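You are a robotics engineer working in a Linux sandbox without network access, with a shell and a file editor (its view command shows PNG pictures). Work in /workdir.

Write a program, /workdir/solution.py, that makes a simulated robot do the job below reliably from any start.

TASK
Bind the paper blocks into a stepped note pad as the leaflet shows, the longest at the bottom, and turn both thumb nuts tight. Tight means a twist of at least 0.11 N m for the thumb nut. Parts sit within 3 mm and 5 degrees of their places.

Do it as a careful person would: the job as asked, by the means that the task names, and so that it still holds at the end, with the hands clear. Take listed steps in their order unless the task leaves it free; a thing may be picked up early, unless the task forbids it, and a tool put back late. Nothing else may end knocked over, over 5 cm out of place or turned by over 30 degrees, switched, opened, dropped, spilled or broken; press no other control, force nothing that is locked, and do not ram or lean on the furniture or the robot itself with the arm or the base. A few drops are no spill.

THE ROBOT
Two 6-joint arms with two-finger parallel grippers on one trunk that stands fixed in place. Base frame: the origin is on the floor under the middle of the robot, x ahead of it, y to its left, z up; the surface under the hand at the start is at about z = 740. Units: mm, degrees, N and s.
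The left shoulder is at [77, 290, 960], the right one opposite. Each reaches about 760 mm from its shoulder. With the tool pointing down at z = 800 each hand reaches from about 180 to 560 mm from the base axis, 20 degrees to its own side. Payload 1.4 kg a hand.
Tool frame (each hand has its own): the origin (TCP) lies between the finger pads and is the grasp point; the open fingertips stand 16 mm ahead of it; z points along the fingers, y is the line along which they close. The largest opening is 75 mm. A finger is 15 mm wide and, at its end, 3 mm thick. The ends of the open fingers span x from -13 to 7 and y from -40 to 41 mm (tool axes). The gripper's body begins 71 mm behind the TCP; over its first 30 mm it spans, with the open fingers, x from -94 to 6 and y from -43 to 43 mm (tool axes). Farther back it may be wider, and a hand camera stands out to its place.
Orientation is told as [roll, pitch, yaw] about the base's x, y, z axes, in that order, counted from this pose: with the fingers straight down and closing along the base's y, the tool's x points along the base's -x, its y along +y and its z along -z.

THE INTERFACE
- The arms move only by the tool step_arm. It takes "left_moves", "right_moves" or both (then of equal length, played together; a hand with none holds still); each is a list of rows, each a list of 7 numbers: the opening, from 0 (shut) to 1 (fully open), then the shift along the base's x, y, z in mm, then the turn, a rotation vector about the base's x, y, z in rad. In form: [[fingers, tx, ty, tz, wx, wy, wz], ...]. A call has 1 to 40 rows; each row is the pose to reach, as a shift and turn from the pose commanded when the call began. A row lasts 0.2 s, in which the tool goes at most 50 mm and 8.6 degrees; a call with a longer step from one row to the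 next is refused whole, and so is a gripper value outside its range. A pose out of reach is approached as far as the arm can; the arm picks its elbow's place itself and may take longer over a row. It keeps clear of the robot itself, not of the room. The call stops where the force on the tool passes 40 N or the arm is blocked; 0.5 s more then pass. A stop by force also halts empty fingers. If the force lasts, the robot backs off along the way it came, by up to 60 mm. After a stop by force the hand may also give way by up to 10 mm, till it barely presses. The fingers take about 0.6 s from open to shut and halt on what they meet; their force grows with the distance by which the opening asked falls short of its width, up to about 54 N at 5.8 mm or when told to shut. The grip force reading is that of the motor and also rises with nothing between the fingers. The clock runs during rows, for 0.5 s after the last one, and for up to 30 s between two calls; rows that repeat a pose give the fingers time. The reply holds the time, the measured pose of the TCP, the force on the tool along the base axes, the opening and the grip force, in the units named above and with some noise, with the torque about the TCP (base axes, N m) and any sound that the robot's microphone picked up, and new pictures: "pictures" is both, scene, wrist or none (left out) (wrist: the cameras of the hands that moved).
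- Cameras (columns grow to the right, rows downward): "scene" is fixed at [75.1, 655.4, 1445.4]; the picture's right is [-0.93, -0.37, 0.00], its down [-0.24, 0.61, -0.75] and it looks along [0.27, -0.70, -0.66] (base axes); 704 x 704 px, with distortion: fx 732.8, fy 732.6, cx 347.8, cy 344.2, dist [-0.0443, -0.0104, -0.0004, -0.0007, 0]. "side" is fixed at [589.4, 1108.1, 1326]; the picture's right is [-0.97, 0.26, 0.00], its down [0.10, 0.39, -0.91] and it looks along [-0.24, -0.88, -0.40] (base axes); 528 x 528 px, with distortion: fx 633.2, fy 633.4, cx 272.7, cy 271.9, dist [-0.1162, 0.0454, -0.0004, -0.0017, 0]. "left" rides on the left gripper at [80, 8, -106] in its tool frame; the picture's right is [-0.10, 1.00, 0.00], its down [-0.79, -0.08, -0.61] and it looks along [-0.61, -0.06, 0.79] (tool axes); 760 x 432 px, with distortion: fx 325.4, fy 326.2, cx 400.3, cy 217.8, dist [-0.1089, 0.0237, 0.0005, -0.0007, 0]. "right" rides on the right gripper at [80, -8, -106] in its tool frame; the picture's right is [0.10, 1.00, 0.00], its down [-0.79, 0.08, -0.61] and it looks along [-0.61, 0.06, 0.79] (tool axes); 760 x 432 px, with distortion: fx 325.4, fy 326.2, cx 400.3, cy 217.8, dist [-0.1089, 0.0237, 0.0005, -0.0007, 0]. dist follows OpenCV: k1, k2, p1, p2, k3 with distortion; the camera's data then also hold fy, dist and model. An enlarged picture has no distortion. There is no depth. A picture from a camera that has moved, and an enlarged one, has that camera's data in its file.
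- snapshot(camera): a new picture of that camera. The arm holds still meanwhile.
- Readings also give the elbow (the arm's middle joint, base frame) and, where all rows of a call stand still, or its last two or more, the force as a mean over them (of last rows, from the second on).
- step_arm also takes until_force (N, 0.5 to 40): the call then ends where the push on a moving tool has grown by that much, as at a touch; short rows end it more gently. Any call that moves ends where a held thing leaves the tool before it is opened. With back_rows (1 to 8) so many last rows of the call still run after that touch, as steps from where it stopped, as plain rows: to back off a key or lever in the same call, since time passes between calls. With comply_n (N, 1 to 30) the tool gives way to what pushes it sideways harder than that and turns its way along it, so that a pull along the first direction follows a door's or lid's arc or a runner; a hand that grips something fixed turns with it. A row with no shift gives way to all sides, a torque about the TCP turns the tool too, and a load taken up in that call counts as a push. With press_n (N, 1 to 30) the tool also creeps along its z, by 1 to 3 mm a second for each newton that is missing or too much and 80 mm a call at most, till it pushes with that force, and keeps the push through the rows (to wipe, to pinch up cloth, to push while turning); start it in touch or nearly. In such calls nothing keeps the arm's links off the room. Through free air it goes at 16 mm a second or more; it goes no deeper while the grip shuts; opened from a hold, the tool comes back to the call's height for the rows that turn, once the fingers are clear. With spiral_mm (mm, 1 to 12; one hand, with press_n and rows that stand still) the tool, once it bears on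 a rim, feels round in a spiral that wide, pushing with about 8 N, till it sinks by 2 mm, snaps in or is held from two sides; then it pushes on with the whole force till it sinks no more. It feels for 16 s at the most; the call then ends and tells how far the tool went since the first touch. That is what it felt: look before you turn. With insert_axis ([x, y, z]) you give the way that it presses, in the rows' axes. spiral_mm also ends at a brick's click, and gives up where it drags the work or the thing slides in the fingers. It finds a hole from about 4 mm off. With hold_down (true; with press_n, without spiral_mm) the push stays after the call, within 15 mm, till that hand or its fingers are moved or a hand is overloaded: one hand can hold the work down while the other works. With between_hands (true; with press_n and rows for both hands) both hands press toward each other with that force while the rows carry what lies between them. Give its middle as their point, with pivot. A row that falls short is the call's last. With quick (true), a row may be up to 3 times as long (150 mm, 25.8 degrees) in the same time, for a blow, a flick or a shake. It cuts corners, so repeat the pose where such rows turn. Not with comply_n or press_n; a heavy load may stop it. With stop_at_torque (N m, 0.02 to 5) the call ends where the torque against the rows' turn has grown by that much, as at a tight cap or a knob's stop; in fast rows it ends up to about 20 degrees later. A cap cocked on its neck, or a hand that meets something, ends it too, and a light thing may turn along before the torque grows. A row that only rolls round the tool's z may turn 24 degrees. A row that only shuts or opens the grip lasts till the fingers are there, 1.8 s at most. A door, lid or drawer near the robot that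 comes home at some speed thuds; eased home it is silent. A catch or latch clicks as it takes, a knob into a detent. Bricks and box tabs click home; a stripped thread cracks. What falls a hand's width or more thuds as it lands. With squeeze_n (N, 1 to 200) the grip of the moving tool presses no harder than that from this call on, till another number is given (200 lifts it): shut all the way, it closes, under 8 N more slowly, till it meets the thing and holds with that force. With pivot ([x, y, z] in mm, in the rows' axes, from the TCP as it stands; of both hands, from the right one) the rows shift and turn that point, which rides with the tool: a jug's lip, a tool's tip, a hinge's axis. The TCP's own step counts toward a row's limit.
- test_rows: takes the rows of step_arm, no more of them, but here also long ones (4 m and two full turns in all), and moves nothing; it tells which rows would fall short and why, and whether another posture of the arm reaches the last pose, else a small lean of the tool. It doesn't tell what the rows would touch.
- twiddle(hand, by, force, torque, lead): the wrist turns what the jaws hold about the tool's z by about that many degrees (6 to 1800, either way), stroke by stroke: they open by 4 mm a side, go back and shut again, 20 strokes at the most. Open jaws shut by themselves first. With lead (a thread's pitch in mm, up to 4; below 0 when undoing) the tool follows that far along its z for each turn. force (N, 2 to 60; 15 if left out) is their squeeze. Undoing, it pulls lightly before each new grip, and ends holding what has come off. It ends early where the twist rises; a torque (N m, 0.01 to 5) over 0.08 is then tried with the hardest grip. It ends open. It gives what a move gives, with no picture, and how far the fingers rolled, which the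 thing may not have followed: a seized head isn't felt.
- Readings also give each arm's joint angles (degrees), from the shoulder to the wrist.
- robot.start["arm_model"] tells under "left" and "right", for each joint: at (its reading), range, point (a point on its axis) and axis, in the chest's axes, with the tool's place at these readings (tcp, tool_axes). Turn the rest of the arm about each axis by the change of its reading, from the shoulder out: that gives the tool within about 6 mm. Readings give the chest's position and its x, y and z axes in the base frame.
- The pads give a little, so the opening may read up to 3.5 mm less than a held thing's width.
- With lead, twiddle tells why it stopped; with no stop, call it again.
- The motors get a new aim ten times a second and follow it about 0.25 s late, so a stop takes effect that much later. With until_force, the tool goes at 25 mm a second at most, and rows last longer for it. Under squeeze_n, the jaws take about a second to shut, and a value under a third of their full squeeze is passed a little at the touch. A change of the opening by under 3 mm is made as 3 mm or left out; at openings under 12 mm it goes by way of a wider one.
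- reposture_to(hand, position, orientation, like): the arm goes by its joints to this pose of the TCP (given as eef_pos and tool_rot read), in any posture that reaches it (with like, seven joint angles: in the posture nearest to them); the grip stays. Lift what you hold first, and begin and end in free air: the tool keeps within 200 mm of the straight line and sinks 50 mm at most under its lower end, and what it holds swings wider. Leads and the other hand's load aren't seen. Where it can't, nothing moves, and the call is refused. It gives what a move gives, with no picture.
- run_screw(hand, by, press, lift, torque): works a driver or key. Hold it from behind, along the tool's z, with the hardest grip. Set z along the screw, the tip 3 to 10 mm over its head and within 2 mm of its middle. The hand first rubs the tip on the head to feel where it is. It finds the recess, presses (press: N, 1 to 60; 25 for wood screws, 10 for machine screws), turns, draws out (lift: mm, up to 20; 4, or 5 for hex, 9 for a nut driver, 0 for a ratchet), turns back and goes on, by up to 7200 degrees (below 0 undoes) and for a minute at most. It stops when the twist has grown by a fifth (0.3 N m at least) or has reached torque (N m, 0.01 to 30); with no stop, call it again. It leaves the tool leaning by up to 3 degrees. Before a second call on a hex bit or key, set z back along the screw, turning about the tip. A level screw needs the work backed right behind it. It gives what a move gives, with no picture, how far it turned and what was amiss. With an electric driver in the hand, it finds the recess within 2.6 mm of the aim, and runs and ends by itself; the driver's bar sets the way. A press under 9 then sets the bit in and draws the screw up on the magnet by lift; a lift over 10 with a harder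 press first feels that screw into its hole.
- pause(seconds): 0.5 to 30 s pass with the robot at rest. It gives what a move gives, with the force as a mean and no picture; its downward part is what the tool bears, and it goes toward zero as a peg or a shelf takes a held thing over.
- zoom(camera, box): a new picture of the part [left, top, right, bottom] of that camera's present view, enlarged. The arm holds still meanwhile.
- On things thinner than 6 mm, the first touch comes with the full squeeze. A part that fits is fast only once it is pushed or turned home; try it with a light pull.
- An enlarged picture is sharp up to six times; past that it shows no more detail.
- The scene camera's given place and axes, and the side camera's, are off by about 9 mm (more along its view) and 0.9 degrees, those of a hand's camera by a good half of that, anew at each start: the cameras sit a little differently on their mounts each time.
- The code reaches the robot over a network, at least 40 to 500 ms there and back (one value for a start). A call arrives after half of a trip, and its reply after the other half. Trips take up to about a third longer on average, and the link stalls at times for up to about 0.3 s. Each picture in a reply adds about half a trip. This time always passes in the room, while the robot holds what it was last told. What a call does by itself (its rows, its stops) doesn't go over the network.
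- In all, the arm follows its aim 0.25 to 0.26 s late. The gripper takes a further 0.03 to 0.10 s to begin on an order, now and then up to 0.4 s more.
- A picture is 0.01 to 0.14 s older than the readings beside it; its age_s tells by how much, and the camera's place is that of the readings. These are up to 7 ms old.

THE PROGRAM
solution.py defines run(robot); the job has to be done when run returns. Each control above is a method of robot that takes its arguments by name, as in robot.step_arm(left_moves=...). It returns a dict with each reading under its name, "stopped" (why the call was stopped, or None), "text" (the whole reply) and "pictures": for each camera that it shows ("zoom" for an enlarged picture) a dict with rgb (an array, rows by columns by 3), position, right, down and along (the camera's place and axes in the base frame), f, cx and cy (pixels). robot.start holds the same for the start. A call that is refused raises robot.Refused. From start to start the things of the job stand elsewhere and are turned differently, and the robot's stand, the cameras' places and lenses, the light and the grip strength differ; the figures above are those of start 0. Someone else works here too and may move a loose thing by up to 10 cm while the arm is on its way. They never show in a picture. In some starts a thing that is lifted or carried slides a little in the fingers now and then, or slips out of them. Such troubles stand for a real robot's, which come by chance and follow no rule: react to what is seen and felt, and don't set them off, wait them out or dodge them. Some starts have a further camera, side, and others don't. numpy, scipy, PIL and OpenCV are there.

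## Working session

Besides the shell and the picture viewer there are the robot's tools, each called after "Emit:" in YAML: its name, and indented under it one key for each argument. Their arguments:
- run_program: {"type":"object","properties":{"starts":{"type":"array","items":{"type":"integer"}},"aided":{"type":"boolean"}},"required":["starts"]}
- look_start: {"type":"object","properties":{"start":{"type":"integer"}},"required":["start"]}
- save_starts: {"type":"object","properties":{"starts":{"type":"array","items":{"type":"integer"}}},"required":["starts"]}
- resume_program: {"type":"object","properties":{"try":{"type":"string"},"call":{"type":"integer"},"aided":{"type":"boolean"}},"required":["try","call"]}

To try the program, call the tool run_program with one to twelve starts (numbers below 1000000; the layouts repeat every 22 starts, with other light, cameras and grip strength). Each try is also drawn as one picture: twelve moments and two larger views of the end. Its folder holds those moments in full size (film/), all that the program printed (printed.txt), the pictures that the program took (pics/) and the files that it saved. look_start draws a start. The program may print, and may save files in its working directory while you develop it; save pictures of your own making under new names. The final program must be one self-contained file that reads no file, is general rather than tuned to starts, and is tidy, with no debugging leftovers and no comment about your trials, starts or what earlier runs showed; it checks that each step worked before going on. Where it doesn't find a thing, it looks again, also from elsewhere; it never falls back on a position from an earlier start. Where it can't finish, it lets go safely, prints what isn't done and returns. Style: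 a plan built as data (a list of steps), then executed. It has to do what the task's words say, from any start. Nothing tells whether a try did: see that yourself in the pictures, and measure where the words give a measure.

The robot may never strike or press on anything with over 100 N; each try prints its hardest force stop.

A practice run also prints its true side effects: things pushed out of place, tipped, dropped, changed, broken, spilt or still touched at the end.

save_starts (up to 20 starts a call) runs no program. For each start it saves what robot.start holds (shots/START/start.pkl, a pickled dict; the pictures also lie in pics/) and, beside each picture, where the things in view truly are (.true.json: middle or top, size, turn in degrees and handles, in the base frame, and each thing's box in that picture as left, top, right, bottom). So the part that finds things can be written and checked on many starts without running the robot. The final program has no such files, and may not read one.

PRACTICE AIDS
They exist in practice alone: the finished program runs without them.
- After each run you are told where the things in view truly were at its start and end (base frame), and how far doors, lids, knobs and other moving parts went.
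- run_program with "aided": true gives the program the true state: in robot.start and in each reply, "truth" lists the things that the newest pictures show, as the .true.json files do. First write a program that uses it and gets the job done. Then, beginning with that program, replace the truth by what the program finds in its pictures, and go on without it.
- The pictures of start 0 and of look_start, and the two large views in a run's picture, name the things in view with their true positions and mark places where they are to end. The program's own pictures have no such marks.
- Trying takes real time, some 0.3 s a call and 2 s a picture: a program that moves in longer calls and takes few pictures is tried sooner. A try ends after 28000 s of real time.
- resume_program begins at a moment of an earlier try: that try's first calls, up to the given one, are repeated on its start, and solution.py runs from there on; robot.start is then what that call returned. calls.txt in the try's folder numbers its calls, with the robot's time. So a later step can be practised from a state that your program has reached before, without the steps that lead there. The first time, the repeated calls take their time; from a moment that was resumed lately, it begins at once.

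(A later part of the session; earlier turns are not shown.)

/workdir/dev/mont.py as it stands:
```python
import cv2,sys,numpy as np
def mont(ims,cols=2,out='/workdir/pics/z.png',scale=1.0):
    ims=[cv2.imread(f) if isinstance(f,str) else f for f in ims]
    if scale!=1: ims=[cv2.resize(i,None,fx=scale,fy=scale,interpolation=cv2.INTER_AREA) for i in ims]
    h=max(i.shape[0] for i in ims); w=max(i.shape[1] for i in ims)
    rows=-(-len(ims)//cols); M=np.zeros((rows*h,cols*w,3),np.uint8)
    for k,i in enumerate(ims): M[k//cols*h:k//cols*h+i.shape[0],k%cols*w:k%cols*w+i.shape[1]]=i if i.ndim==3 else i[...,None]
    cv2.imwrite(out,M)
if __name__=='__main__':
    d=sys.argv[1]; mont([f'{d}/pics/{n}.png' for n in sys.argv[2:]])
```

```bash
cd /workdir; cat src/f_search.py src/e_hand.py; cat dev/inj.py dev/w6.py
```

```text
# ---------------------------------------------------------------- finding parts

GRAIN, SEARCH_LEVEL, PADDED = 1.5, 14, (675, 288)
BENCH = np.stack(np.meshgrid(np.arange(TABLE_FRONT - 10, 135, GRAIN), np.arange(-460, 460, GRAIN), [SEARCH_LEVEL]), -1)[:, :, 0]


def layers(part, view):
    """Edges, dark spots and the part's colours, on a level grid over the bench: x along columns, y along rows."""
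    pixels = view.project(BENCH)
    plan = View(dict(rgb=view.sample(pixels), f=1, cx=0, cy=0), None, view.cast)
    plan.free = cv2.erode(view.shows(pixels).astype(np.uint8), np.ones((3, 3)))
    grey = cv2.GaussianBlur(np.log(plan.image.mean(2) + 10), (0, 0), 1.2)
    xx, xy, yy = (cv2.Sobel(grey, -1, 2 - k, k, scale=1 / 4) for k in range(3))
    dent = np.maximum(xx + yy - np.hypot(xx - yy, 2 * xy), 0) * plan.free
    spots = cv2.GaussianBlur(cv2.dilate(dent / (dent + 0.03), np.ones((3, 3))), (0, 0), 0.8)
    return np.array([*np.moveaxis(plan.directions(1.2), 2, 0), spots, *(plan.likeness(tint)[..., 0] for tint, _ in part.patches)])


def template(part, heading):
    """What those layers should hold about a part with this heading."""
    turn, kernel = rot(Z * rad(heading)).T, np.zeros((3 + len(part.patches), *PADDED), np.float32)
    dx, dy, _ = (part.outline[:, 3:6] @ turn).T
    terms = [(0, part.outline, 2 * (dy * dy - dx * dx)), (1, part.outline, -4 * dx * dy), (2, part.spots, 1), (3, part.around, -0.5)]
    for layer, points, weights in terms + [(3 + k, points, 1 / len(part.patches)) for k, (_, points) in enumerate(part.patches)]:
        columns, rows, _ = np.round(-points[:, :3] @ turn / GRAIN).astype(int).T
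        np.add.at(kernel[layer], (rows, columns), weights / max(len(points), 1))
    return kernel


def candidates(part, view, count):
    """The likeliest poses of a part that lies about level anywhere in the view, each with its score."""
    spectra = fft.rfft2(layers(part, view).astype(np.float32), PADDED)
    best, which, found = np.full(BENCH.shape[:2], -np.inf), 0, []
    for heading in part.headings:
        score = fft.irfft2((spectra * fft.rfft2(template(part, heading))).sum(0), PADDED)[:best.shape[0], :best.shape[1]]
        best, which = np.maximum(best, score), np.where(score > best, heading, which)
    best[(BENCH[..., 0] > LEAFLET_FOOT - 8) & (abs(BENCH[..., 1]) < LEAFLET_HALF)] = -np.inf
    for _ in range(count):
        cell = np.unravel_index(np.argmax(best), best.shape)
        found.append((best[cell], flat(BENCH[cell] - Z * part.thickness, which[cell])))
        best[norm(BENCH - BENCH[cell], axis=2) < 12] = -np.inf
    return found


def colour_seen(part, view, poses):
    """For each pose: the share of the part's top that has its colour, the share in view, and the colour around it."""
    def shares(tint, points):
        return view.sample(view.project(spread_out(poses, points)), view.likeness(tint)).mean(1)
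    like, free = np.mean([shares(*patch) for patch in part.patches], 0).T
    return like, free, shares(part.patches[0][0], part.around)[:, 0]


def fitness(part, view, poses, blur):
    """How well the part's colour and outline fit the view, at each of the poses."""
    like, free, around = colour_seen(part, view, poses)
    leaning = np.arccos(np.minimum(poses[:, 2, 2], 1))
    return like - 0.3 * free - 0.5 * around + (blur + 1) * edge_scores(view, part.outline, poses, blur) - 0.5 * leaning


def hunt(part, view, pose, shift, depth, lean):
    """Narrow in on a part from a rough pose, by drawing poses about the best ones so far."""
    sight = (view.pose - pose)[:3, 3] / (view.pose - pose)[2, 3]
    spread = spread_of((shift, shift, 0.1), (lean, lean, shift * (len(part.headings) > 1)))
    spread[:3, :3] += depth ** 2 * np.outer(sight, sight)
    middle, chance = np.zeros(6), np.random.default_rng(0)
    for blur in (3, 3, 2, 2, 1.5, 1.5, 1, 1):
        steps = chance.multivariate_normal(middle, spread, 250)
        best = steps[np.argsort(-fitness(part, view, scattered(pose, steps), blur))[:20]]
        spread = 0.25 * spread + (best - middle).T @ (best - middle) / len(best)
        middle = best[:10].mean(0)
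    return scattered(pose, middle[None])[0]


def in_sight(part, view, pose, steep=0.4):
    """The share of the part's outline that the view shows; nothing if the line of sight is less steep than this."""
    sight = (view.pose - pose)[:3, 3]
    facing = sight @ pose[:3, 2] > steep * norm(sight) and abs(sight @ view.pose[:3, 0]) < 0.62 * norm(sight)
    return facing * view.shows(view.project(apply(pose, part.outline[:, :3]))).mean()


def underside(part, inset):
    """Points over a part's underside."""
    if isinstance(part, Nut):
        return ring(np.zeros(3), NUT_RADIUS - 3 * inset, 12)[:, :3]
    return grid(*(np.linspace(low + inset, high - inset, int((high - low) / 3)) for low, high in (part.box[:2], part.box[2:4])), [0])


def floor_under(points, things, slack=np.inf):
    """The height of the highest thing at each point that is no more than slack above it."""
    heights = np.zeros(len(points))
    for pose, box in things:
        local = (points - pose[:3, 3]) @ pose[:3, :3]
        top = points[:, 2] + (box[5] - local[:, 2]) / pose[2, 2]
        inside = ((local[:, :2] > box[0:4:2]) & (local[:, :2] < box[1:4:2])).all(1) & (top < points[:, 2] + slack)
        heights = np.maximum(heights, top * inside)
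    return heights


def rested(part, pose, eye, things, rise=0):
    """The pose, slid along the line of sight to where the part rests on the jig or the things, as near this rise as can be."""
    shifts = np.outer(np.arange(-15, 15 + rise, 0.2), (eye - pose[:3, 3]) / (eye[2] - pose[2, 3]))
    points = (apply(pose, underside(part, 1.5)) + shifts[:, None]).reshape(-1, 3)
    gaps = points[:, 2] - np.maximum(floor_under(points, SURFACES), floor_under(points, things, 6))
    return shifted(pose, shifts[np.argmin(abs(gaps.reshape(len(shifts), -1).min(1)) + 0.2 * abs(shifts[:, 2] - rise))])


def measure(part, views, pose, things):
    """Fit a part that rests on the jig or the things. Returns its pose and the share of its edges that were found."""
    pose, _ = fit_part(part, views, pose, spread_of(3, (part.lean / 3, part.lean / 3, 3)), (4, 3, 2, 1.5, 1))
    level = lean_of(pose) < 3
    if level:
        pose = flat(pose[:3, 3], yaw_of(pose))
    lean = 0.2 if level else 1.5
    return fit_part(part, views, rested(part, pose, views[0].pose[:3, 3], things), spread_of((2, 2, 0.1), (lean, lean, 2)))


def way_up(nut, view, pose):
    """Note which way up a nut lies about this pose, from an enlarged view. Returns its pose."""
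    steps, fits = grid(*[np.arange(-9, 9.1, 0.6)] * 2, *[[0]] * 4), []
    for nut.tumble, heading in [(0, 0), (180, 0), *product([90], range(0, 360, 15))]:
        turned = flat(pose[:3, 3], heading)
        poses = scattered(turned, steps)
        scores = edge_scores(view, nut.rims_and_ridges(apply(inv(turned), view.pose[:3, 3])), poses, 0.8)
        fits.append((nut.tumble, poses[scores.argmax()], scores.max()))
    nut.tumble, pose, _ = max(fits, key=lambda fit: fit[2])
    LOG("   way up", None, None, None, *["%d/%.0f:%.2f" % (f[0], yaw_of(f[1]), f[2]) for f in sorted(fits, key=lambda fit: -fit[2])[:4]])
    return pose


def colour_share(part, view, pose):
    like, free, _ = np.ravel(colour_seen(part, view, pose[None]))
    return like / max(free, 0.2)


def faintest(part, view, pose):
    """How clearly the view shows the faintest of the part's features."""
    scores = []
    for edges in part.features(apply(inv(pose), view.pose[:3, 3])):
        shown = view.shows(view.project(apply(pose, edges[:, :3])))
        if shown.mean() > 0.45:
            scores.append(edge_scores(view, edges[shown], pose[None], 1.5)[0])
    LOG("   sides", None, None, None, np.round(np.array(scores) * 100).astype(int))
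    return min(scores, default=0)


# ---------------------------------------------------------------- an arm with its camera

FOUND = 0.4          # share of a body's edges that must be seen


class Hand(Arm):
    """An arm that finds itself in the job frame with its own camera."""
    cast = (0, 0)           # the tint of the racks' wood in this camera
    part, hold, width = None, None, 75          # what it holds, that part's pose in the tool's frame, and how wide it is

    def holds(self):
        return -6.5 < self.opening - self.width < 4.5

    def play(self, path, *arguments, **options):
        stopped = super().play(path, *arguments, **options)
        LOG("stopped", None, None, None, stopped, self.opening, self.pose[:3, 3]) if stopped else None
        if self.part and not self.holds():
            raise Trouble(f"the {self.part.name} slipped out of the {self.name} hand")
        return stopped

    def move(self, *goals, **options):
        """Move through the goals, which nothing should stop."""
        stopped = self.go(*goals, **options)
        if stopped:
            raise Trouble(f"the {self.name} arm was stopped on its way: {stopped}")

    def let_go(self, rise=50):
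        """Open the fingers and rise."""
        self.part = None
        self.fingers(open_for(self.width))
        self.move(shifted(self.pose, Z * rise))

    def swing(self, grip, centre, to, **options):
        """Swing the tool, at this pose in a nut's frame, about the nut's axis to a heading."""
        now = to + wrap(yaw_of(self.pose @ inv(grip)) - to)
        headings = np.linspace(now, to, int(abs(to - now) / 7.5) + 2)[1:]
        return self.go(*[flat(centre, heading) @ grip for heading in headings], turn=8.0, **options)

    def view_of(self, shot):
        pose = self.pose
        view = View(shot, pose @ self.mount @ inv(self.read_pose @ self.read_mount) @ camera_pose(shot), self.cast)
        cover_hand(view, pose, self.opening)
        return view

    def snapshot(self):
        self.settle()
        shot = self.robot.snapshot(camera=self.name)["pictures"][self.name]
        LOG("  creep", None, None, None, offset(camera_pose(shot) @ inv(self.read_mount), self.read_pose))
        self.note(camera_pose(shot) @ inv(self.read_mount), self.motors)
        return shot

    def enlarge(self, view, points, margin=12):
        """An enlarged picture of where these points lie in the view."""
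        pixels = view.project(points)
        size = np.array(view.rgb.shape[1::-1], float)
        middle = (pixels.min(0) + pixels.max(0)) / 2
        half = size / 2 * np.clip(((np.ptp(pixels, axis=0) + 2 * margin) / size).max(), 1 / 6, 1)
        middle = np.clip(middle, half, size - half)
        box = [int(round(v)) for v in (*(middle - half), *(middle + half))]
        return self.robot.zoom(camera=self.name, box=box)["pictures"]["zoom"]

    def close_up(self, view, points, margin=12):
        """An enlarged view of these points, from where the hand still stands."""
        close = self.view_of(self.enlarge(view, points, margin))
        close.pose = view.pose @ inv(self.pose @ self.mount) @ close.pose
        return close

    def find_fingers(self):
        """Find how the camera sits on the hand, from the outline of the fingers. Returns whether it did."""
        self.fingers(75, pictures="wrist")
        shot = self.reply["pictures"][self.name]
        LOG("mount", None, None, None, self.read_mount[:3, 3], (inv(self.read_pose) @ camera_pose(shot))[:3, 3])
        self.read_mount = inv(self.read_pose) @ camera_pose(shot)
        view, edges = View(shot, self.read_mount), finger_edges(self.opening)
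        grey = cv2.GaussianBlur(np.log(view.image.mean(2) + 10), (0, 0), 1.5)
        along = view.project(edges[:, :3] + 0.1 * edges[:, 3:6]) - view.project(edges[:, :3])
        across = 2 * np.c_[-along[:, 1], along[:, 0]] / norm(along, axis=1)[:, None]

        def contrast(pose):
            at = view.project(edges[:, :3], pose)
            return np.clip(view.sample((at - across)[None], grey) - view.sample((at + across)[None], grey), -0.3, 0.5).mean()

        shifts = grid(range(-15, 16), range(-15, 16), range(-18, 19, 4))
        view.pose = max((self.read_mount @ frame(origin=shift) for shift in shifts), key=contrast)
        prior = carried(view.pose) @ spread_of((5, 5, 8), 0.5) @ carried(view.pose).T
        pose, _, _ = fit_edges([(view, edges)], np.eye(4), prior, (2, 1.5, 1, 0.7))
        close = self.enlarge(view, apply(pose, edges[edges[:, 2] > -20, :3]))
        close = View(close, view.pose @ inv(camera_pose(shot)) @ camera_pose(close))
        pose, _, share = fit_edges([(view, edges), (close, edges)], pose, prior, (2, 1.5, 1.5), np.eye(4))
        LOG("fingers", None, None, None, self.name, share)
        if share > 0.55:
            self.mount = inv(pose) @ view.pose
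        return share > 0.55

    def find_cast(self, view):
        pixels = view.project(PATTERN[(PATTERN[:, 2] > 0) & (abs(PATTERN[:, 1]) > RACK[2])])
        self.cast = np.median(view.sample(pixels[None, view.shows(pixels)], view.tints())[0], 0) + view.cast

    def locate(self, shots, things=(), rough=False):
        """Learn where the hand truly is from the jig in its pictures. Returns the views and the share of edges found."""
        views = [self.view_of(shot) for shot in shots]
        pose, slope = self.pose, self.sensitivity()
        to_job = carried(frame(origin=pose[:3, 3]))
        prior = to_job @ (4 * slope @ self.doubt @ slope.T + spread_of(1, 0.2)) @ to_job.T
        guess = align_roughly(views[0]) if rough else np.eye(4)
        edges = jig_edges(apply(inv(guess), views[0].pose[:3, 3]), things)
        widths = (4, 3, 2, 1.5, 1, 0.7, 0.7)
        fits = [fit_edges([(views[0], edges)], guess, prior, widths, np.eye(4))]
        if fits[0][2] < 0.55:
            fits += [fit_edges([(views[0], edges)], shifted(guess, 5 * way), 4 * prior, (6, 5) + widths, np.eye(4))
                     for way in (0 * X, X, -X, Y, -Y, Z, -Z)]
        seen, information, share = max(fits, key=lambda fit: fit[2])
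        if len(views) > 1:
            seen, information, _ = fit_edges([(view, edges) for view in views], seen, prior, widths[3:], np.eye(4))
        if share > FOUND:
            self.learn(inv(seen) @ pose, inv(to_job.T @ information @ to_job + inv(spread_of(50, 20))) + spread_of(0.05, 0.02))
            for view in views:
                view.pose = inv(seen) @ view.pose
        return views, share
"""dev only: drop what is carried, once per chosen step"""
from dv import *
import dv
INJ=dict(steps=set(),job=None,index=None,seed=0,again=0)
_hook=sol.STEP_HOOK
def hook(job,index,name):
    INJ.update(job=job,index=index+HOOK.get('first',0)); HOOK['n']=0; _hook(job,index,name)
    if HOOK.get('until') is not None and INJ['index']>HOOK['until']: raise Stop()
sol.STEP_HOOK=hook
_lower=sol.Job.lower_onto_posts
def lower(self,hand,seat,depth):
    INJ['armed']=INJ['index'] in INJ['steps']; INJ['steps'].discard(INJ['index'])
    return _lower(self,hand,seat,depth)
sol.Job.lower_onto_posts=lower
_choose=sol.choose_grip
def choose(hands,part,pose,targets,things):
    t=time.time(); r=_choose(hands,part,pose,targets,things)
    if r is None and pose is part.pose:
        LOG('nogrip',part,None,None,len(targets),'%.0fs'%(time.time()-t)); dump(INJ['job'],'nogrip%02d.pkl'%INJ['index'])
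    return r
sol.choose_grip=choose
class Dropper(Rec):
    def step_arm(s,**k):
        key=[x for x in k if x.endswith('_moves')][0]; rows=k[key]
        if INJ.get('armed') and len(rows)>=5 and rows[0][0]==0:
            INJ['armed']=False; rng=np.random.default_rng([startno(),INJ['index'],INJ['seed']])
            j=int(rng.uniform(0.15,1)*(len(rows)-3)); rows=[list(r) for r in rows]+[list(rows[-1]) for _ in range(5)]
            for r in rows[j:j+3]: r[0]=0.9 if INJ['index']<12 else 0.4
            k[key]=rows[:40]; LOG('DROP',None,None,None,j,len(rows)-5)
        return Rec.__getattr__(s,'step_arm')(**k)
from dv import *
L=[]
sol.LOG=lambda *a:None
class Done(Exception): pass
class Sim(Job):
    def take(s,part,hand,grip,width):
        hand.part,hand.hold,hand.width=part,inv(closed_on(part,grip)),width; L.append('%s t%.0f h%.0f'%(hand.name[0],180-lean_of(grip),yaw_of(part.pose@grip))); part.pose=None; return True
    def put_down(s,hand,place):
        part=hand.part; hand.part=None
        if lean_of(place)>5:
            own=place@tumbled(part.tumble); ax=own[:3,2]; ln=lean_of(own)
            part.tumble=0 if ln<30 else 180 if ln>150 else 90
            c=apply(own,Z*7.5); fl=floor_under(c[None]*(1,1,0),FIXTURES)[0]
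            place=flat((c[0],c[1],fl),np.degrees(np.arctan2(-ax[1],-ax[0])) if part.tumble==90 else 0); L.append('FLIP>%d'%part.tumble)
        L.append('(%.0f,%.0f,%.0f)'%(*place[:2,3],yaw_of(place))); part.pose=place
    def search(s,*a): pass
for st in map(int,sys.argv[1:]):
    job=load('/workdir/runs/053_start%d/job12.pkl'%st,None); job.__class__=Sim; rng=np.random.default_rng(st)
    print(st,inv(job.hands[0].to_job)[:3,3],yaw_of(inv(job.hands[0].to_job)))
    nut=job.nuts[0]; post=np.array([POST_X,POST_Y,job.level]); hand,_,ends=job.stroke_plan(post); first,last=np.mean(ends)+12,np.mean(ends)-25
    for k in range(8):
        while 1:
            p=flat((rng.uniform(-170,90),rng.uniform(-130,130),0),rng.uniform(-180,180)); th=FIXTURES+job.things(nut)
            h=floor_under(apply(p,ring(np.zeros(3),8,12)[:,:3]),th)
            if np.ptp(h)<0.2: break
        nut.tumble=90 if k%4 else 180; nut.pose=shifted(p,Z*h[0]) if nut.tumble==90 else flat(p[:3,3]+Z*h[0]); L.clear(); t=time.time()
        s0='%d (%.0f,%.0f,%.0f,%.0f)'%(nut.tumble,*nut.pose[:3,3],yaw_of(nut.pose))
        try: job.fetch(nut,[flat(post,first),flat(post,last),flat(post+Z*20,first)],[hand]); res='ok'
        except Trouble as e: res='FAIL '+str(e)
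        hand.part=None; print('  ',s0,res,'%.0fs'%(time.time()-t),' '.join(L),flush=True)
```

```bash
cd /workdir; sed -n 1,60p src/d_jig.py; cat dev/dv.py; ls runs/058*/ runs/058*/dbg | head -60; tail -30 runs/058*/log.txt | cut -c1-220
```

```text
# ---------------------------------------------------------------- the jig
# Job frame: origin on the table under the middle of the back board, x toward the posts, z up.

TABLE_HEIGHT = 740
MAT, MAT_TOP, TABLE_FRONT = (-183, 106, -330, 330), 0.85, -203
RACK, RACK_TOP, RAIL_TOP, RAILS = (-143, 80, 68, 304), 4, 14, (72, 19, -74, -89, -128)
LEAFLET_FOOT, LEAFLET_HALF, LEAFLET_LEAN, WALL = 101.5, 210, rad(27), -488
BOARD = (-72, 72, -30, 30, 0, 8)
POST_X, POST_Y, POST_TOP, POST_RADIUS = 59, 20, 46, 2.4


def jig_boxes():
    boxes = [BOARD]
    for way in (1, -1):
        span = sorted((way * RACK[2], way * RACK[3]))
        boxes += [(*RACK[:2], *span, 0, RACK_TOP)] + [(x - 3, x + 3, *span, RACK_TOP, RAIL_TOP) for x in RAILS]
        boxes += [(-40, 40, *sorted((way * 30.4, way * 41.5)), 0, 7.6), (*sorted((way * 72.4, way * 83.5)), -20, 20, 0, 7.6)]
    return boxes


def jig_lines():
    outline = corners((*MAT, MAT_TOP, MAT_TOP))[:4]
    lines = [box_edges(box, 4 if abs(box[2]) < 60 else 8) for box in JIG_BOXES]
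    lines += [segment(outline[k - 1], outline[k], 8) for k in range(4)]
    lines += [segment((TABLE_FRONT, -400, 0), (TABLE_FRONT, 400, 0), 10)]
    lines += [segment((x, -315, MAT_TOP), (x, 315, MAT_TOP), 6, RIDGE) for x in np.arange(-158.4, 93, 50)]
    lines += [segment((-167, y, MAT_TOP), (93, y, MAT_TOP), 6, RIDGE) for y in np.arange(-285.2, 315, 50)]
    lines = np.vstack(lines)
    return lines[(lines[:, 0] < LEAFLET_FOOT) | (abs(lines[:, 1]) > LEAFLET_HALF + 10)]


JIG_BOXES = jig_boxes()
JIG_LINES = jig_lines()
SURFACES = [(np.eye(4), box) for box in JIG_BOXES + [(*MAT, 0, MAT_TOP)]]
FIXTURES = SURFACES + [(np.eye(4), (POST_X - 3, POST_X + 3, y - 3, y + 3, 0, POST_TOP)) for y in (POST_Y, -POST_Y)]
PAD = [(np.eye(4), (-84, 84, -42, 42, 0, POST_TOP))]


def jig_edges(eye, things=()):
    """The jig's edges that the eye sees past the jig itself and past things, given as (pose, box)."""
    posts = [flanks(np.array([POST_X, y]), POST_RADIUS, 10, 39, eye, 3) for y in (POST_Y, -POST_Y)]
    edges = np.vstack([JIG_LINES] + posts)
    edges = edges[~hidden(edges[:, :3], eye, JIG_BOXES)]
    for pose, box in things:
        grown = np.array(box) + (-1.5, 1.5, -1.5, 1.5, -1, 1)
        edges = edges[~hidden(apply(inv(pose), edges[:, :3]), apply(inv(pose), eye), grown)]
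    return edges


def jig_pattern():
    """Points on the jig, each with whether it is wood (or paper) rather than dark mat."""
    x, y = (g.ravel() for g in np.meshgrid(np.arange(-198, 100, 7.0), np.arange(-343, 346, 7.0)))
    raised = np.any([(x > b[0]) & (x < b[1]) & (y > b[2]) & (y < b[3]) for b in JIG_BOXES], 0)
    wood = raised | (x < MAT[0]) | (abs(y) > MAT[3])
    keep = (x < 60) | (abs(y) < RACK[2])
    return np.c_[x, y, 6.0 * raised][keep], wood[keep] * 1.0


import sys,os,time,pickle,json,glob
sys.path.insert(0,'/workdir/dev')
from sol import *
from mont import mont
np.set_printoptions(precision=2,suppress=True,linewidth=170)
def show(e): return np.r_[e[:3],np.degrees(e[3:])]
def truth(st):
    th={}
    for f in glob.glob(f'/workdir/shots/{st%22}/pics/*.true.json'):
        for t in json.load(open(f))['things']: th[(t['name'],tuple(t['centre']))]=t
    return list(th.values())
def truejob(st):
    b=([t for t in truth(st) if t['name']=='back board']+[dict(centre=(543,10) if st%22==10 else (493,-90),yaw=-90)])[0]
    return flat((*b['centre'][:2],740),b['yaw']+90)
def draw(view,edges,pose=np.eye(4),sc=1,im=None,col=(0,255,0),mask=False):
    if im is None:
        im=(255*(view.rgb[...,::-1]/255.)**.75).astype(np.uint8)
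        if mask: im[view.free==0,2]=90
        im=cv2.resize(im,None,fx=sc,fy=sc,interpolation=cv2.INTER_CUBIC)
    p=view.project(apply(pose,edges[:,:3])); ok=view.shows(p)
    for q in p[ok]:
        x,y=np.round((q+.5)*sc-.5).astype(int); im[y:y+1+(sc>1),x:x+1+(sc>1)]=col
    return im
NAMES=[('purple paper block',134,3),('blue paper block',126,3),('teal paper block',118,3),('green paper block',110,3),('yellow paper block',102,3),('orange paper block',94,3),('red paper block',86,3),('pink paper block',78,3),('front cover',70,2),('binding bar',22,5)]
def trueparts(st):
    J=inv(truejob(st)); out=[]
    for n,l,t,*r in PLATES:
        p=Plate(n,l,t,*r); T=([x for x in truth(st) if x['name']==n]+[None])[0]
        if T is None: continue
        p.pose=J@flat((*T['centre'][:2],754 if l>30 else max(740.85,T['centre'][2]-2.5)),T['yaw']+90); out.append(p)
    return out
def calib(robot,st):
    job=truejob(st); L,R=Hand(robot,'left',job),Hand(robot,'right',job)
    for h,s in ((R,-1),(L,1)):
        h.go(tool((-100,s*120,170),0,10)); sh=h.snapshot()
        f=h.find_fingers(sh); v,share=h.locate([sh],rough=True)
        h.go(tool((-60,s*60,110),-s*20,25)); v,share2=h.locate([h.snapshot()]); print(h.name,'fingers %.2f jig %.2f %.2f'%(f,share,share2))
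        h.go(tool((-100,s*120,170),0,10),tool((-200,s*270,200)))
    return L,R
def keep(name,*objs):
    rb=[o.robot for o in objs if hasattr(o,'robot')]
    for o in objs:
        if hasattr(o,'robot'): o.robot=None; o.reply=None
    pickle.dump(objs,open(name,'wb'))
    for o in objs:
        if hasattr(o,'robot'): o.robot=rb[0]
class Rec:
    """records replies (without pixels) for offline replay"""
    def __init__(s,robot):
        s.n=0; s.robot=robot; s.start=robot.start; s.Refused=robot.Refused; s.f=open('rec.pkl','wb'); pickle.dump(robot.start,s.f)
    def __getattr__(s,name):
        def call(**k):
            s.n+=1
            try: r=getattr(s.robot,name)(**k)
            except s.Refused as e:
                pickle.dump((name,k,str(e)),s.f); s.f.flush(); raise
            q=dict(r); q['pictures']={c:{**p,'rgb':int(p['rgb'][::7,::7].sum())} for c,p in r.get('pictures',{}).items()}
            pickle.dump((name,k,q),s.f); s.f.flush(); return r
        return call
class End(BaseException): pass
class Replay:
    class Refused(Exception): pass
    def __init__(s,d):
        s.d=d=sorted(glob.glob(f'/workdir/runs/{d}*'),key=len)[0]; f=open(d+'/rec.pkl','rb'); s.start=pickle.load(f); s.log=[]; s.i=0; s.n=0
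        try:
            while 1: s.log.append(pickle.load(f))
        except EOFError: pass
        s.files=[x for x in sorted(glob.glob(d+'/pics/*.png'),key=lambda x:int(os.path.basename(x).split('_')[0])) if not os.path.basename(x).startswith('000_')]
        s.map={}; k=0
        for i,(n,a,r) in enumerate(s.log):
            if isinstance(r,dict):
                for c in r['pictures']:
                    while k<len(s.files) and not s.files[k].endswith('_'+c+'.png'): k+=1
                    if k<len(s.files): s.map[i,c]=s.files[k]; k+=1
    def get(s,i):
        n,a,r=s.log[i]; r=dict(r); r['pictures']={c:{**p,'rgb':cv2.imread(s.map[i,c])[...,::-1].copy()} for c,p in r['pictures'].items()}
        for c,p in r['pictures'].items(): assert int(p['rgb'][::7,::7].sum())==s.log[i][2]['pictures'][c]['rgb']
        return r
    def __getattr__(s,name):
        def call(**k):
            if s.i>=len(s.log) or s.log[s.i][0]!=name: raise End(f'{s.i}: {name}')
            s.i+=1
            if isinstance(s.log[s.i-1][2],str): raise s.Refused(s.log[s.i-1][2])
            return s.get(s.i-1)
        return call
import sol
NPIC=[0]
def LOG(tag,part=None,views=None,pose=None,*a):
    f=lambda x:(np.array2string(show(x) if x.shape==(6,) else x,precision=1,suppress_small=True) if isinstance(x,np.ndarray) else '%.2f'%x if isinstance(x,(float,np.floating)) else str(x))
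    n=''
    if views is not None and SAVE[0]:
        NPIC[0]+=1; n='#%d'%NPIC[0]; os.makedirs('dbg',exist_ok=True)
        ims=[draw(v,part.edges(apply(inv(pose),v.pose[:3,3])),pose) if pose is not None else v.rgb[...,::-1] for v in views]
        mont(ims,cols=len(ims),out='dbg/%03d.jpg'%NPIC[0])
    line=' '.join([tag,n,part.name[:6] if part else '']+[f(x) for x in a])
    if QUIET[0]: open('log.txt','a').write(line+'\n')
    else: print(line)
SAVE=[True]; QUIET=[True]
sol.LOG=LOG
def startno(): return int(os.getcwd().split('start')[-1].split('_')[0])
def dump(job,name):
    rb=job.robot; job.robot=None; rs=[h.reply for h in job.hands]
    for h in job.hands: h.robot=None; h.reply=None
    pickle.dump(job,open(name,'wb')); job.robot=rb
    for h,r in zip(job.hands,rs): h.robot=rb; h.reply=r
def load(name,robot):
    job=pickle.load(open(name,'rb')); job.robot=robot
    for h in job.hands: h.robot=robot
    for p,row in zip(job.plates,PLATES): p.__init__(*row)
    return job
def shot_of(f):
    d=json.load(open(f[:-4]+'.json')); d['rgb']=cv2.imread(f)[...,::-1].copy(); return d
def saveview(v,name):
    pickle.dump(dict(rgb=v.rgb,pose=v.pose,f=v.focal[0],fy=v.focal[1],cx=v.centre[0],cy=v.centre[1],dist=v.dist,free=v.free),open(name,'wb'))
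def loadview(name):
    d=pickle.load(open(name,'rb')); v=View(d,d['pose']); v.free=d['free']; return v

class Stop(BaseException): pass
HOOK=dict(stop=None)
def STEP_HOOK(job,index,name):
    index+=HOOK.get('first',0)
    LOG('== %d %s  call %d t %.0f'%(index,name,getattr(job.robot,'n',0),time.time()-T0)); dump(job,'job%02d.pkl'%index)
    if HOOK['stop']==index: raise Stop()
sol.STEP_HOOK=STEP_HOOK; T0=time.time()
def print_(*a):
    e=sys.exc_info()[1]
    if e is not None and not isinstance(e,Trouble):
        import traceback; print(traceback.format_exc())
    print(*a); LOG('!!',None,None,None,*a); HOOK['n']=HOOK.get('n',0)+1
    if HOOK['n']>=HOOK.get('most',99): raise Stop()
sol.print=print_

def pack(v): return dict(png=cv2.imencode('.jpg',v.rgb,[1,97])[1],pose=v.pose.copy(),f=v.focal[0],fy=v.focal[1],cx=v.centre[0],cy=v.centre[1],dist=v.dist,free=np.packbits(v.free),cast=v.cast)
def unpack(d):
    v=View(dict(d,rgb=cv2.imdecode(d['png'],1)),d['pose'],d['cast']); v.free=np.unpackbits(d['free'])[:v.free.size].reshape(v.free.shape); return v
_LOG=LOG
def LOG(tag,part=None,views=None,pose=None,*a):
    if tag=='stroke':
        hand=a[-1]; a=a[:-1]
        if a[0]>20 and 'truth' in hand.robot.start:
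            tr=hand.robot.snapshot(camera=hand.name).get('truth'); tr=tr.get('things',[]) if isinstance(tr,dict) else tr
            a+=([(t['centre'][1:],t['yaw']) for t in tr or [] if t['name']=='thumb nut'],)
    _LOG(tag,part,views,pose,*a)
    if views is not None and KEEP[0]:
        with open(KEEP[0],'ab') as f: pickle.dump((NPIC[0],tag.strip(),part and part.name,[pack(v) for v in views],pose,a),f)
KEEP=['views.pkl']; sol.LOG=LOG
def records(run):
    out=[]
    for d in sorted(glob.glob(f'/workdir/runs/{run}*')):
        if not os.path.exists(d+'/views.pkl'): continue
        f=open(d+'/views.pkl','rb')
        try:
            while 1: out.append((os.path.basename(d),)+pickle.load(f))
        except EOFError: pass
    return out
def part_named(n): return Nut() if n=='thumb nut' else Plate(*[r for r in PLATES if r[0]==n][0])

def resume(robot,run,index,stop=None,most=99):
    d=glob.glob(f'/workdir/runs/{run}*')[0]; rb=Rec(robot); job=load(d+'/job%02d.pkl'%index,rb)
    HOOK.update(first=index,stop=stop,most=most)
    try: execute(job,make_plan(job)[index:])
    except Stop: pass
if 'runs' not in os.getcwd() or 1:
    try:
        if not os.getcwd().startswith('/workdir/dev'): open('sol_used.py','w').write(open('/workdir/dev/sol.py').read())
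    except OSError: pass
runs/058_start177/:
calls.txt
dbg
film
film.png
job12.pkl
log.txt
nogrip12.pkl
pics
printed.txt
rec.pkl
sol_used.py
solution.py
views.pkl

runs/058_start177/dbg:
001.jpg
002.jpg
003.jpg
004.jpg
005.jpg
006.jpg
007.jpg
nogrip  thumb  0 0s
  creep   [ 0.5 -0.  -0.7  0.1  0.   0. ]
   way up   90/-45:0.49 90/-60:0.30 90/135:0.30 90/120:0.28
   sides   [45]
   sides   [45]
identify #5 thumb  True share 0.77 col 0.89 marks 0.45 [-48.6  42.1   0.9] -47.60 0.06 90
!!   could not screw the left thumb nut down: there is no way to take the thumb nut
right  thumb  left 90 [-120.     0.     0.8] 60.00
nogrip  thumb  1 0s
nogrip  thumb  1 0s
nogrip  thumb  0 0s
nogrip  thumb  0 0s
  creep   [ 0.3  0.1 -0.6  0.1  0.1  0. ]
   way up   90/-45:0.50 90/135:0.30 90/-60:0.29 90/-30:0.27
   sides   [44]
   sides   [44]
identify #6 thumb  True share 0.76 col 0.90 marks 0.44 [-48.5  42.    0.9] -47.82 0.06 90
!!   could not screw the left thumb nut down: there is no way to take the thumb nut
right  thumb  left 90 [-120.     0.     0.8] 60.00
nogrip  thumb  1 0s
nogrip  thumb  1 0s
nogrip  thumb  0 0s
nogrip  thumb  0 0s
  creep   [ 0.5 -0.1 -0.6 -0.   0.1 -0. ]
   way up   90/-45:0.50 90/-60:0.29 90/135:0.29 90/120:0.27
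   sides   [44]
   sides   [44]
identify #7 thumb  True share 0.71 col 0.90 marks 0.44 [-48.5  42.1   0.8] -48.03 0.05 90
!!   could not screw the left thumb nut down: there is no way to take the thumb nut
!!   not done: screw the left thumb nut down; screw the right thumb nut down; tighten the right thumb nut; tighten the left thumb nut; take the hands clear
```

```bash
cd /workdir; cat src/a_geom.py src/b_arm.py; cat dev/build.py
```

```text
from itertools import islice, product

import cv2
import numpy as np
from scipy import fft
from scipy.optimize import minimize
from scipy.spatial.transform import Rotation

# ---------------------------------------------------------------- geometry

X, Y, Z = np.eye(3)
DOWN = np.diag([-1.0, 1.0, -1.0])           # tool axes at roll = pitch = yaw = 0
inv, norm, rad = np.linalg.inv, np.linalg.norm, np.radians


def rot(vector):
    return cv2.Rodrigues(np.asarray(vector, float))[0]


def rotvec(matrix):
    return Rotation.from_matrix(matrix).as_rotvec()


def frame(axes=np.eye(3), origin=(0, 0, 0)):
    pose = np.eye(4)
    pose[:3, :3], pose[:3, 3] = axes, origin
    return pose


def flat(origin, yaw=0.0):
    return frame(rot(Z * rad(yaw)), origin)


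def tool(origin, yaw=0.0, tilt=0.0):
    """Tool pose with the fingers leaning forward by tilt about their closing line."""
    return frame(rot(Z * rad(yaw)) @ rot(-Y * rad(tilt)) @ DOWN, origin)


def twist(x):
    return frame(rot(x[3:6]), x[:3])


def shifted(pose, shift):
    return frame(origin=shift) @ pose


def apply(pose, points):
    return np.asarray(points, float) @ pose[:3, :3].T + pose[:3, 3]


def spread_out(poses, points):
    """The points under each of the poses."""
    return points @ poses[:, :3, :3].transpose(0, 2, 1) + poses[:, None, :3, 3]


def scattered(pose, steps):
    """The pose moved by each of the steps."""
    poses = np.tile(pose, (len(steps), 1, 1))
    poses[:, :3, :3] = Rotation.from_rotvec(steps[:, 3:]).as_matrix() @ pose[:3, :3]
    poses[:, :3, 3] += steps[:, :3]
    return poses


def grid(*ranges):
    return np.stack(np.meshgrid(*ranges, indexing="ij"), -1).reshape(-1, len(ranges)).astype(float)


def batches(poses):
    return np.array_split(np.array(poses), len(poses) // 500 + 1)


def offset(goal, pose):
    """Shift and rotation vector, in the outer axes, that take pose to goal."""
    return np.r_[goal[:3, 3] - pose[:3, 3], rotvec(goal[:3, :3] @ pose[:3, :3].T)]


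def moved(pose, step):
    return frame(rot(step[3:]) @ pose[:3, :3], pose[:3, 3] + step[:3])


def yaw_of(pose):
    """Heading of a pose's y axis from the outer y axis, in degrees."""
    return np.degrees(np.arctan2(-pose[0, 1], pose[1, 1]))


def lean_of(pose):
    return np.degrees(np.arccos(np.clip(pose[2, 2], -1, 1)))


def wrap(angle, period=360.0):
    return (angle + period / 2) % period - period / 2


# ---------------------------------------------------------------- arms

DECK_FRONT, DECK_TOP = 197, 872         # a hand's camera must keep before or above these, in the base frame
LEAST_BEND = 24                         # an elbow that is bent less than this counts as stretched
CLEAR_HEIGHT = 85                       # a hand whose TCP is this high passes over the posts and all else


class Trouble(Exception):
    """A step did not work."""


class Arm:
    """One arm, moved in the job frame.

    The readings are off by joint offsets, sag and backlash; a Kalman filter learns these from the
    pictures. Friction makes each joint trail its aim, so the aim is set ahead the way the joint goes;
    a second filter learns by how much.
    """
    JOINTS = [0, 1, 3, 4, 5, 6]
    OFFSET, SAG, BASE, FLANGE, BACKLASH, DRIFT = (slice(6 * k, 6 * k + 6) for k in range(6))
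    SPREAD = np.r_[[2.0] * 6, [1.0] * 6, [12.0] * 3, [0.015] * 3, [2.0] * 3, [0.008] * 3, [0.08] * 6, [0.06] * 6]

    def __init__(self, robot, name):
        start, model = robot.start, robot.start["arm_model"][name]
        chest = frame(np.array(start["chest axes"]).T, start["chest position"])
        self.robot, self.name, self.to_job = robot, name, np.eye(4)
        self.way = 1 if name == "left" else -1
        self.rest = np.array(model["at"])[self.JOINTS]
        self.low, self.high = np.array(model["range"])[self.JOINTS].T
        self.points = apply(chest, np.array(model["point"])[self.JOINTS])
        self.axes = np.array(model["axis"])[self.JOINTS] @ chest[:3, :3].T
        self.axes /= norm(self.axes, axis=1)[:, None]
        self.tip = chest @ frame(rot(rotvec(np.array(model["tool_axes"]).T)), model["tcp"])
        self.errors, self.doubt = np.zeros(len(self.SPREAD)), np.diag(self.SPREAD ** 2)
        self.errors[self.BACKLASH][0] = 0.1
        self.side = np.zeros(6)                     # the way each joint last went, -1 to 1
        self.bias, self.friction = np.zeros(6), np.array([0.12, 0.5, 0.2, 0.22, 0.2, 0.18])
        self.lag_doubt = np.diag(np.r_[[4.0] * 3, [0.01] * 3, 0.3 * self.friction] ** 2)
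        self.motors = np.array(start[name + "_joint angles"])[self.JOINTS]
        self.read(start)
        self.command, self.grip = self.read_pose, 1.0
        self.mount = inv(self.read_pose) @ camera_pose(start["pictures"][name])
        self.read_mount = self.mount.copy()

    def chain(self, angles, pose=np.eye(4)):
        axes, points = np.empty((6, 3)), np.empty((6, 3))
        for k in range(6):
            axes[k], points[k] = pose[:3, :3] @ self.axes[k], apply(pose, self.points[k])
            turn = rot(self.axes[k] * rad(angles[k] - self.rest[k]))
            pose = pose @ frame(turn, self.points[k] - turn @ self.points[k])
        pose = pose @ self.tip
        return pose, rad(np.c_[np.cross(axes, pose[:3, 3] - points), axes].T)

    def loads(self, angles):
        """Roughly how hard the hand's weight turns each joint."""
        pose, jacobian = self.chain(angles)
        return -np.degrees(jacobian[2] + np.cross(jacobian[3:].T, pose[:3, :3] @ (-44, 0, -110))[:, 2]) / 200

    def model(self, angles):
        """True tool pose in the job frame at these link angles, and its Jacobian."""
        e = self.errors
        true = angles + e[self.OFFSET] + e[self.SAG] * self.loads(angles) + e[self.DRIFT]
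        pose, jacobian = self.chain(true, self.to_job @ twist(e[self.BASE]))
        return pose @ twist(e[self.FLANGE]), jacobian

    def solve(self, goal, angles=None, model=None, margin=1.5):
        """Joint angles for a pose, and by how much they miss it."""
        angles = (self.angles if angles is None else angles).copy()
        weight = np.array([1, 1, 1, 200, 200, 200])
        for _ in range(25):
            pose, jacobian = (model or self.model)(angles)
            miss, jacobian = offset(goal, pose) * weight, jacobian * weight[:, None]
            if norm(miss) < 0.02:
                break
            step = np.linalg.solve(jacobian.T @ jacobian + 0.03 * min(norm(miss), 20) * np.eye(6), jacobian.T @ miss)
            new = np.clip(angles + step / max(1, abs(step).max() / 20), self.low + margin, self.high - margin)
            if abs(new - angles).max() < 0.002:
                break
            angles = new
        return angles, norm(miss)

    @property
    def angles(self):
        return self.motors - self.errors[self.BACKLASH] * self.side

    @property
    def pose(self):
        return self.model(self.angles)[0]

    def clears_deck(self, angles):
        """Whether the camera keeps off the deck that the arms stand on."""
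        x, _, z = apply(self.chain(angles)[0], self.read_mount[:3, 3])
        return x > DECK_FRONT or z > DECK_TOP

    def heading_to(self, point):
        """The heading from the shoulder to a point."""
        x, y, _ = point - apply(self.to_job, self.points[0])
        return np.degrees(np.arctan2(y, x))

    def read(self, reply):
        self.reply = reply
        turn = Rotation.from_euler("xyz", reply[self.name + "_tool_rot"], degrees=True).as_matrix()
        self.opening = reply[self.name + "_opening"]
        self.note(frame(turn @ DOWN, reply[self.name + "_eef_pos"]), np.array(reply[self.name + "_joint angles"])[self.JOINTS])

    def note(self, read_pose, guess):
        """Take in where the motors put the tool; guess: their angles, roughly."""
        self.read_pose = read_pose
        motors = self.solve(read_pose, guess, self.chain, margin=-5)[0]
        keep = np.ones(len(self.SPREAD))
        keep[self.DRIFT] = np.exp(-0.02 - norm(motors - self.motors) / 25)
        self.errors *= keep
        self.doubt = self.doubt * np.outer(keep, keep) + np.diag((1 - keep ** 2) * self.SPREAD ** 2)
        self.motors = motors

    def sensitivity(self):
        """How the tool's pose depends on the errors."""
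        pose, jacobian = self.model(self.angles)
        base, turn = self.to_job, pose[:3, :3]
        swing = np.c_[np.cross(base[:3, :3].T, pose[:3, 3] - base[:3, 3]), base[:3, :3].T].T
        return np.c_[jacobian, jacobian * self.loads(self.angles), np.r_[base[:3, :3], np.zeros((3, 3))], swing,
                     np.kron(np.eye(2), turn), -jacobian * self.side, jacobian]

    def learn(self, pose, spread):
        """Take in a measured tool pose with its covariance."""
        first = self.errors.copy()
        for _ in range(3):
            slope = self.sensitivity()
            gain = self.doubt @ slope.T @ inv(slope @ self.doubt @ slope.T + spread)
            self.errors = first + gain @ (offset(pose, self.pose) + slope @ (self.errors - first))
        self.doubt -= gain @ slope @ self.doubt
        self.doubt = (self.doubt + self.doubt.T) / 2

    def play(self, path, grip=None, free=True, hold=0, **options):
        """Run through joint angles, one set a row. free: nothing but friction holds the arm back."""
        self.grip = self.grip if grip is None else grip / 75
        start = last = self.angles
        aim, commands = self.motors, [self.command]
        for angles in path:
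            going = abs(angles - last) > 0.01
            self.side = np.where(going, np.sign(angles - last), self.side)
            aim = np.where(going, angles + (self.friction + self.errors[self.BACKLASH]) * self.side, aim)
            last, begin = np.where(going, angles, last), commands[-1]
            step = offset(moved(self.chain(aim)[0], self.bias), begin)
            count = int(max(norm(step[:3]) / 49, np.degrees(norm(step[3:])) / 8.4)) + 1
            commands += [moved(begin, step * (k + 1) / count) for k in range(count)]
        commands += commands[-1:] * hold
        for first in range(1, len(commands), 40):
            rows = [[self.grip, *map(float, offset(pose, self.command))] for pose in commands[first:first + 40]]
            self.read(self.robot.step_arm(**{self.name + "_moves": rows}, pictures="none", **options))
            self.command = commands[first + len(rows) - 1]
            stopped = self.reply["stopped"] or next((told for key, told in self.reply.items() if "out of reach" in key), None)
            if stopped:
                self.command = moved(self.read_pose, self.bias)
                return stopped
        if free:
            self.learn_lag(last + self.errors[self.BACKLASH] * self.side, last - start)
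        return None

    def learn_lag(self, wanted, change):
        """Learn from where the motors came to rest how far the command must lead them."""
        pose, jacobian = self.chain(wanted)
        slid = abs(change) > 0.1
        slope = np.c_[np.eye(6), jacobian * self.side * slid]
        self.lag_doubt[:6, :6] += (0.02 + norm(change) / 60) * np.diag([0.6, 0.6, 1.5] + [0.002] * 3) ** 2
        noise = np.diag([0.8, 0.8, 1.2] + [0.002] * 3) ** 2 + jacobian * np.where(slid, 0.003, 1.0) @ jacobian.T
        gain = self.lag_doubt @ slope.T @ inv(slope @ self.lag_doubt @ slope.T + noise)
        step = gain @ offset(pose, self.read_pose)
        self.bias, self.friction = self.bias + step[:6], np.clip(self.friction + step[6:], 0.03, 1.5)
        self.lag_doubt -= gain @ slope @ self.lag_doubt

    def fingers(self, opening, pictures="none", **options):
        """Open or shut the fingers, with the arm at rest."""
        self.grip = opening / 75
        self.read(self.robot.step_arm(**{self.name + "_moves": [[self.grip] + [0.0] * 6] * 3}, pictures=pictures, **options))

    def settle(self):
        """Wait till the arm has stopped swaying."""
        for _ in range(4):
            before = self.read_pose
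            self.read(self.robot.pause(seconds=0.5))
            if norm((self.read_pose - before)[:3, 3]) < 0.3:
                return

    def glide(self, point, target, dive=0.8, step=0.6, **options):
        """Lower a point that rides with the tool to a target, tipping the tool's nose down by dive degrees.

        The tipping keeps shoulder, elbow and wrist all sliding one way, which makes the move repeatable.
        """
        path, angles, begin = [], self.angles, apply(self.pose, point)
        count = int(norm(target - begin) / step) + 1
        for part in np.arange(1, count + 1) / count:
            for _ in range(2):
                pose, jacobian = self.model(angles)
                lever = jacobian[:3, :4] + np.cross(jacobian[3:, :4].T, pose[:3, :3] @ point).T
                miss = np.r_[begin + part * (target - begin) - apply(pose, point), part * dive - (angles - self.angles)[1:4].sum()]
                angles = angles + np.r_[np.linalg.solve(np.r_[lever, [[0, 1, 1, 1]]], miss), 0, 0]
            path.append(angles)
        if abs(angles - self.angles)[0] * norm(lever[:, 0]) < 0.25:
            path = [np.r_[self.angles[0], angles[1:]] for angles in path]
        return self.play(path, hold=1, comply_n=30, **options)

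    def nose_up(self, goal, point, degrees):
        """The goal, tipped back about a point of the tool so that glides bring it level."""
        axis = self.model(self.solve(goal)[0])[1][3:, 1]
        centre = apply(goal, point)
        return frame(origin=centre) @ frame(rot(-axis / norm(axis) * rad(degrees))) @ frame(origin=-centre) @ goal

    def line(self, goals, step=40.0, turn=7.0):
        """Joint angles along straight lines through the goals, slowing toward the end."""
        path, pose, angles = [], self.pose, self.angles
        for index, goal in enumerate(goals):
            change = offset(goal, pose)
            count = int(np.ceil(max(norm(change[:3]) / step, np.degrees(norm(change[3:])) / turn, 1e-3)))
            parts = list(np.arange(1, count + 1) / count)
            if index == len(goals) - 1:
                size = max(norm(change[:3]), 300 * norm(change[3:]), 1e-3)
                parts[-1:] = [1 - left / size for left in (8, 2.5, 0.7) if left < 0.6 * size / count] + [1]
            for part in parts:
                angles, miss = self.solve(moved(pose, change * part), angles)
                if miss > (4.0 if part == 1 and index == len(goals) - 1 else 15.0):
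                    raise Trouble(f"the {self.name} hand cannot reach there")
                path.append(angles)
            pose = goal
        return path

    def go(self, *goals, step=40.0, turn=7.0, **options):
        """Move through the goals. Returns why the move was stopped, if it was."""
        return self.play(self.line(goals, step, turn), **options)

    def lifted(self, pose):
        """The pose, raised till the hand passes over the work and its camera over the deck, and drawn in to within reach."""
        x, _, z = apply(self.chain(self.solve(pose, self.rest)[0])[0], self.read_mount[:3, 3])
        pose = shifted(pose, Z * max(CLEAR_HEIGHT - pose[2, 3], DECK_TOP + 15 - z - max(x - DECK_FRONT - 30, 0), 0))
        for _ in range(10):
            if self.solve(pose, self.rest)[0][2] > LEAST_BEND - 4:
                break
            pose = shifted(pose, rot(Z * rad(self.heading_to(pose[:3, 3]))) @ X * -5)
        return pose

    def route(self, goal):
        """Poses that lead up, straight across, turning the way the joints can, and down to the goal."""
        start, end = self.lifted(self.pose), self.lifted(goal)
        first, last = self.solve(start)[0], self.solve(end, self.rest)[0]
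        count = int(max(abs(last - first).max() / 40, norm((end - start)[:3, 3]) / 80)) + 1
        across = [self.lifted(frame(self.model(first + part * (last - first))[0][:3, :3], (start + part * (end - start))[:3, 3]))
                  for part in np.arange(1, count) / count]
        rise, drop = ([high] if low[2, 3] < high[2, 3] else [] for low, high in ((self.pose, start), (goal, end)))
        return rise + across + drop + [goal]
import glob,sys,ast
src=''.join(open(f).read() for f in sorted(glob.glob('/workdir/src/[a-z]_*.py')))
open('/workdir/dev/sol.py','w').write(src)
lines=src.split('\n'); drop=set()
for n in ast.walk(ast.parse(src)):
    if isinstance(n,ast.Expr) and lines[n.lineno-1].strip().startswith(('LOG(','STEP_HOOK(')): drop|=set(range(n.lineno-1,n.end_lineno))
final='\n'.join(l for k,l in enumerate(lines) if k not in drop); ast.parse(final)
assert 'LOG' not in final and 'HOOK' not in final
open('/workdir/dev/final.py','w').write(final)
if len(sys.argv)>1: open('/workdir/solution.py','w').write(final)
```

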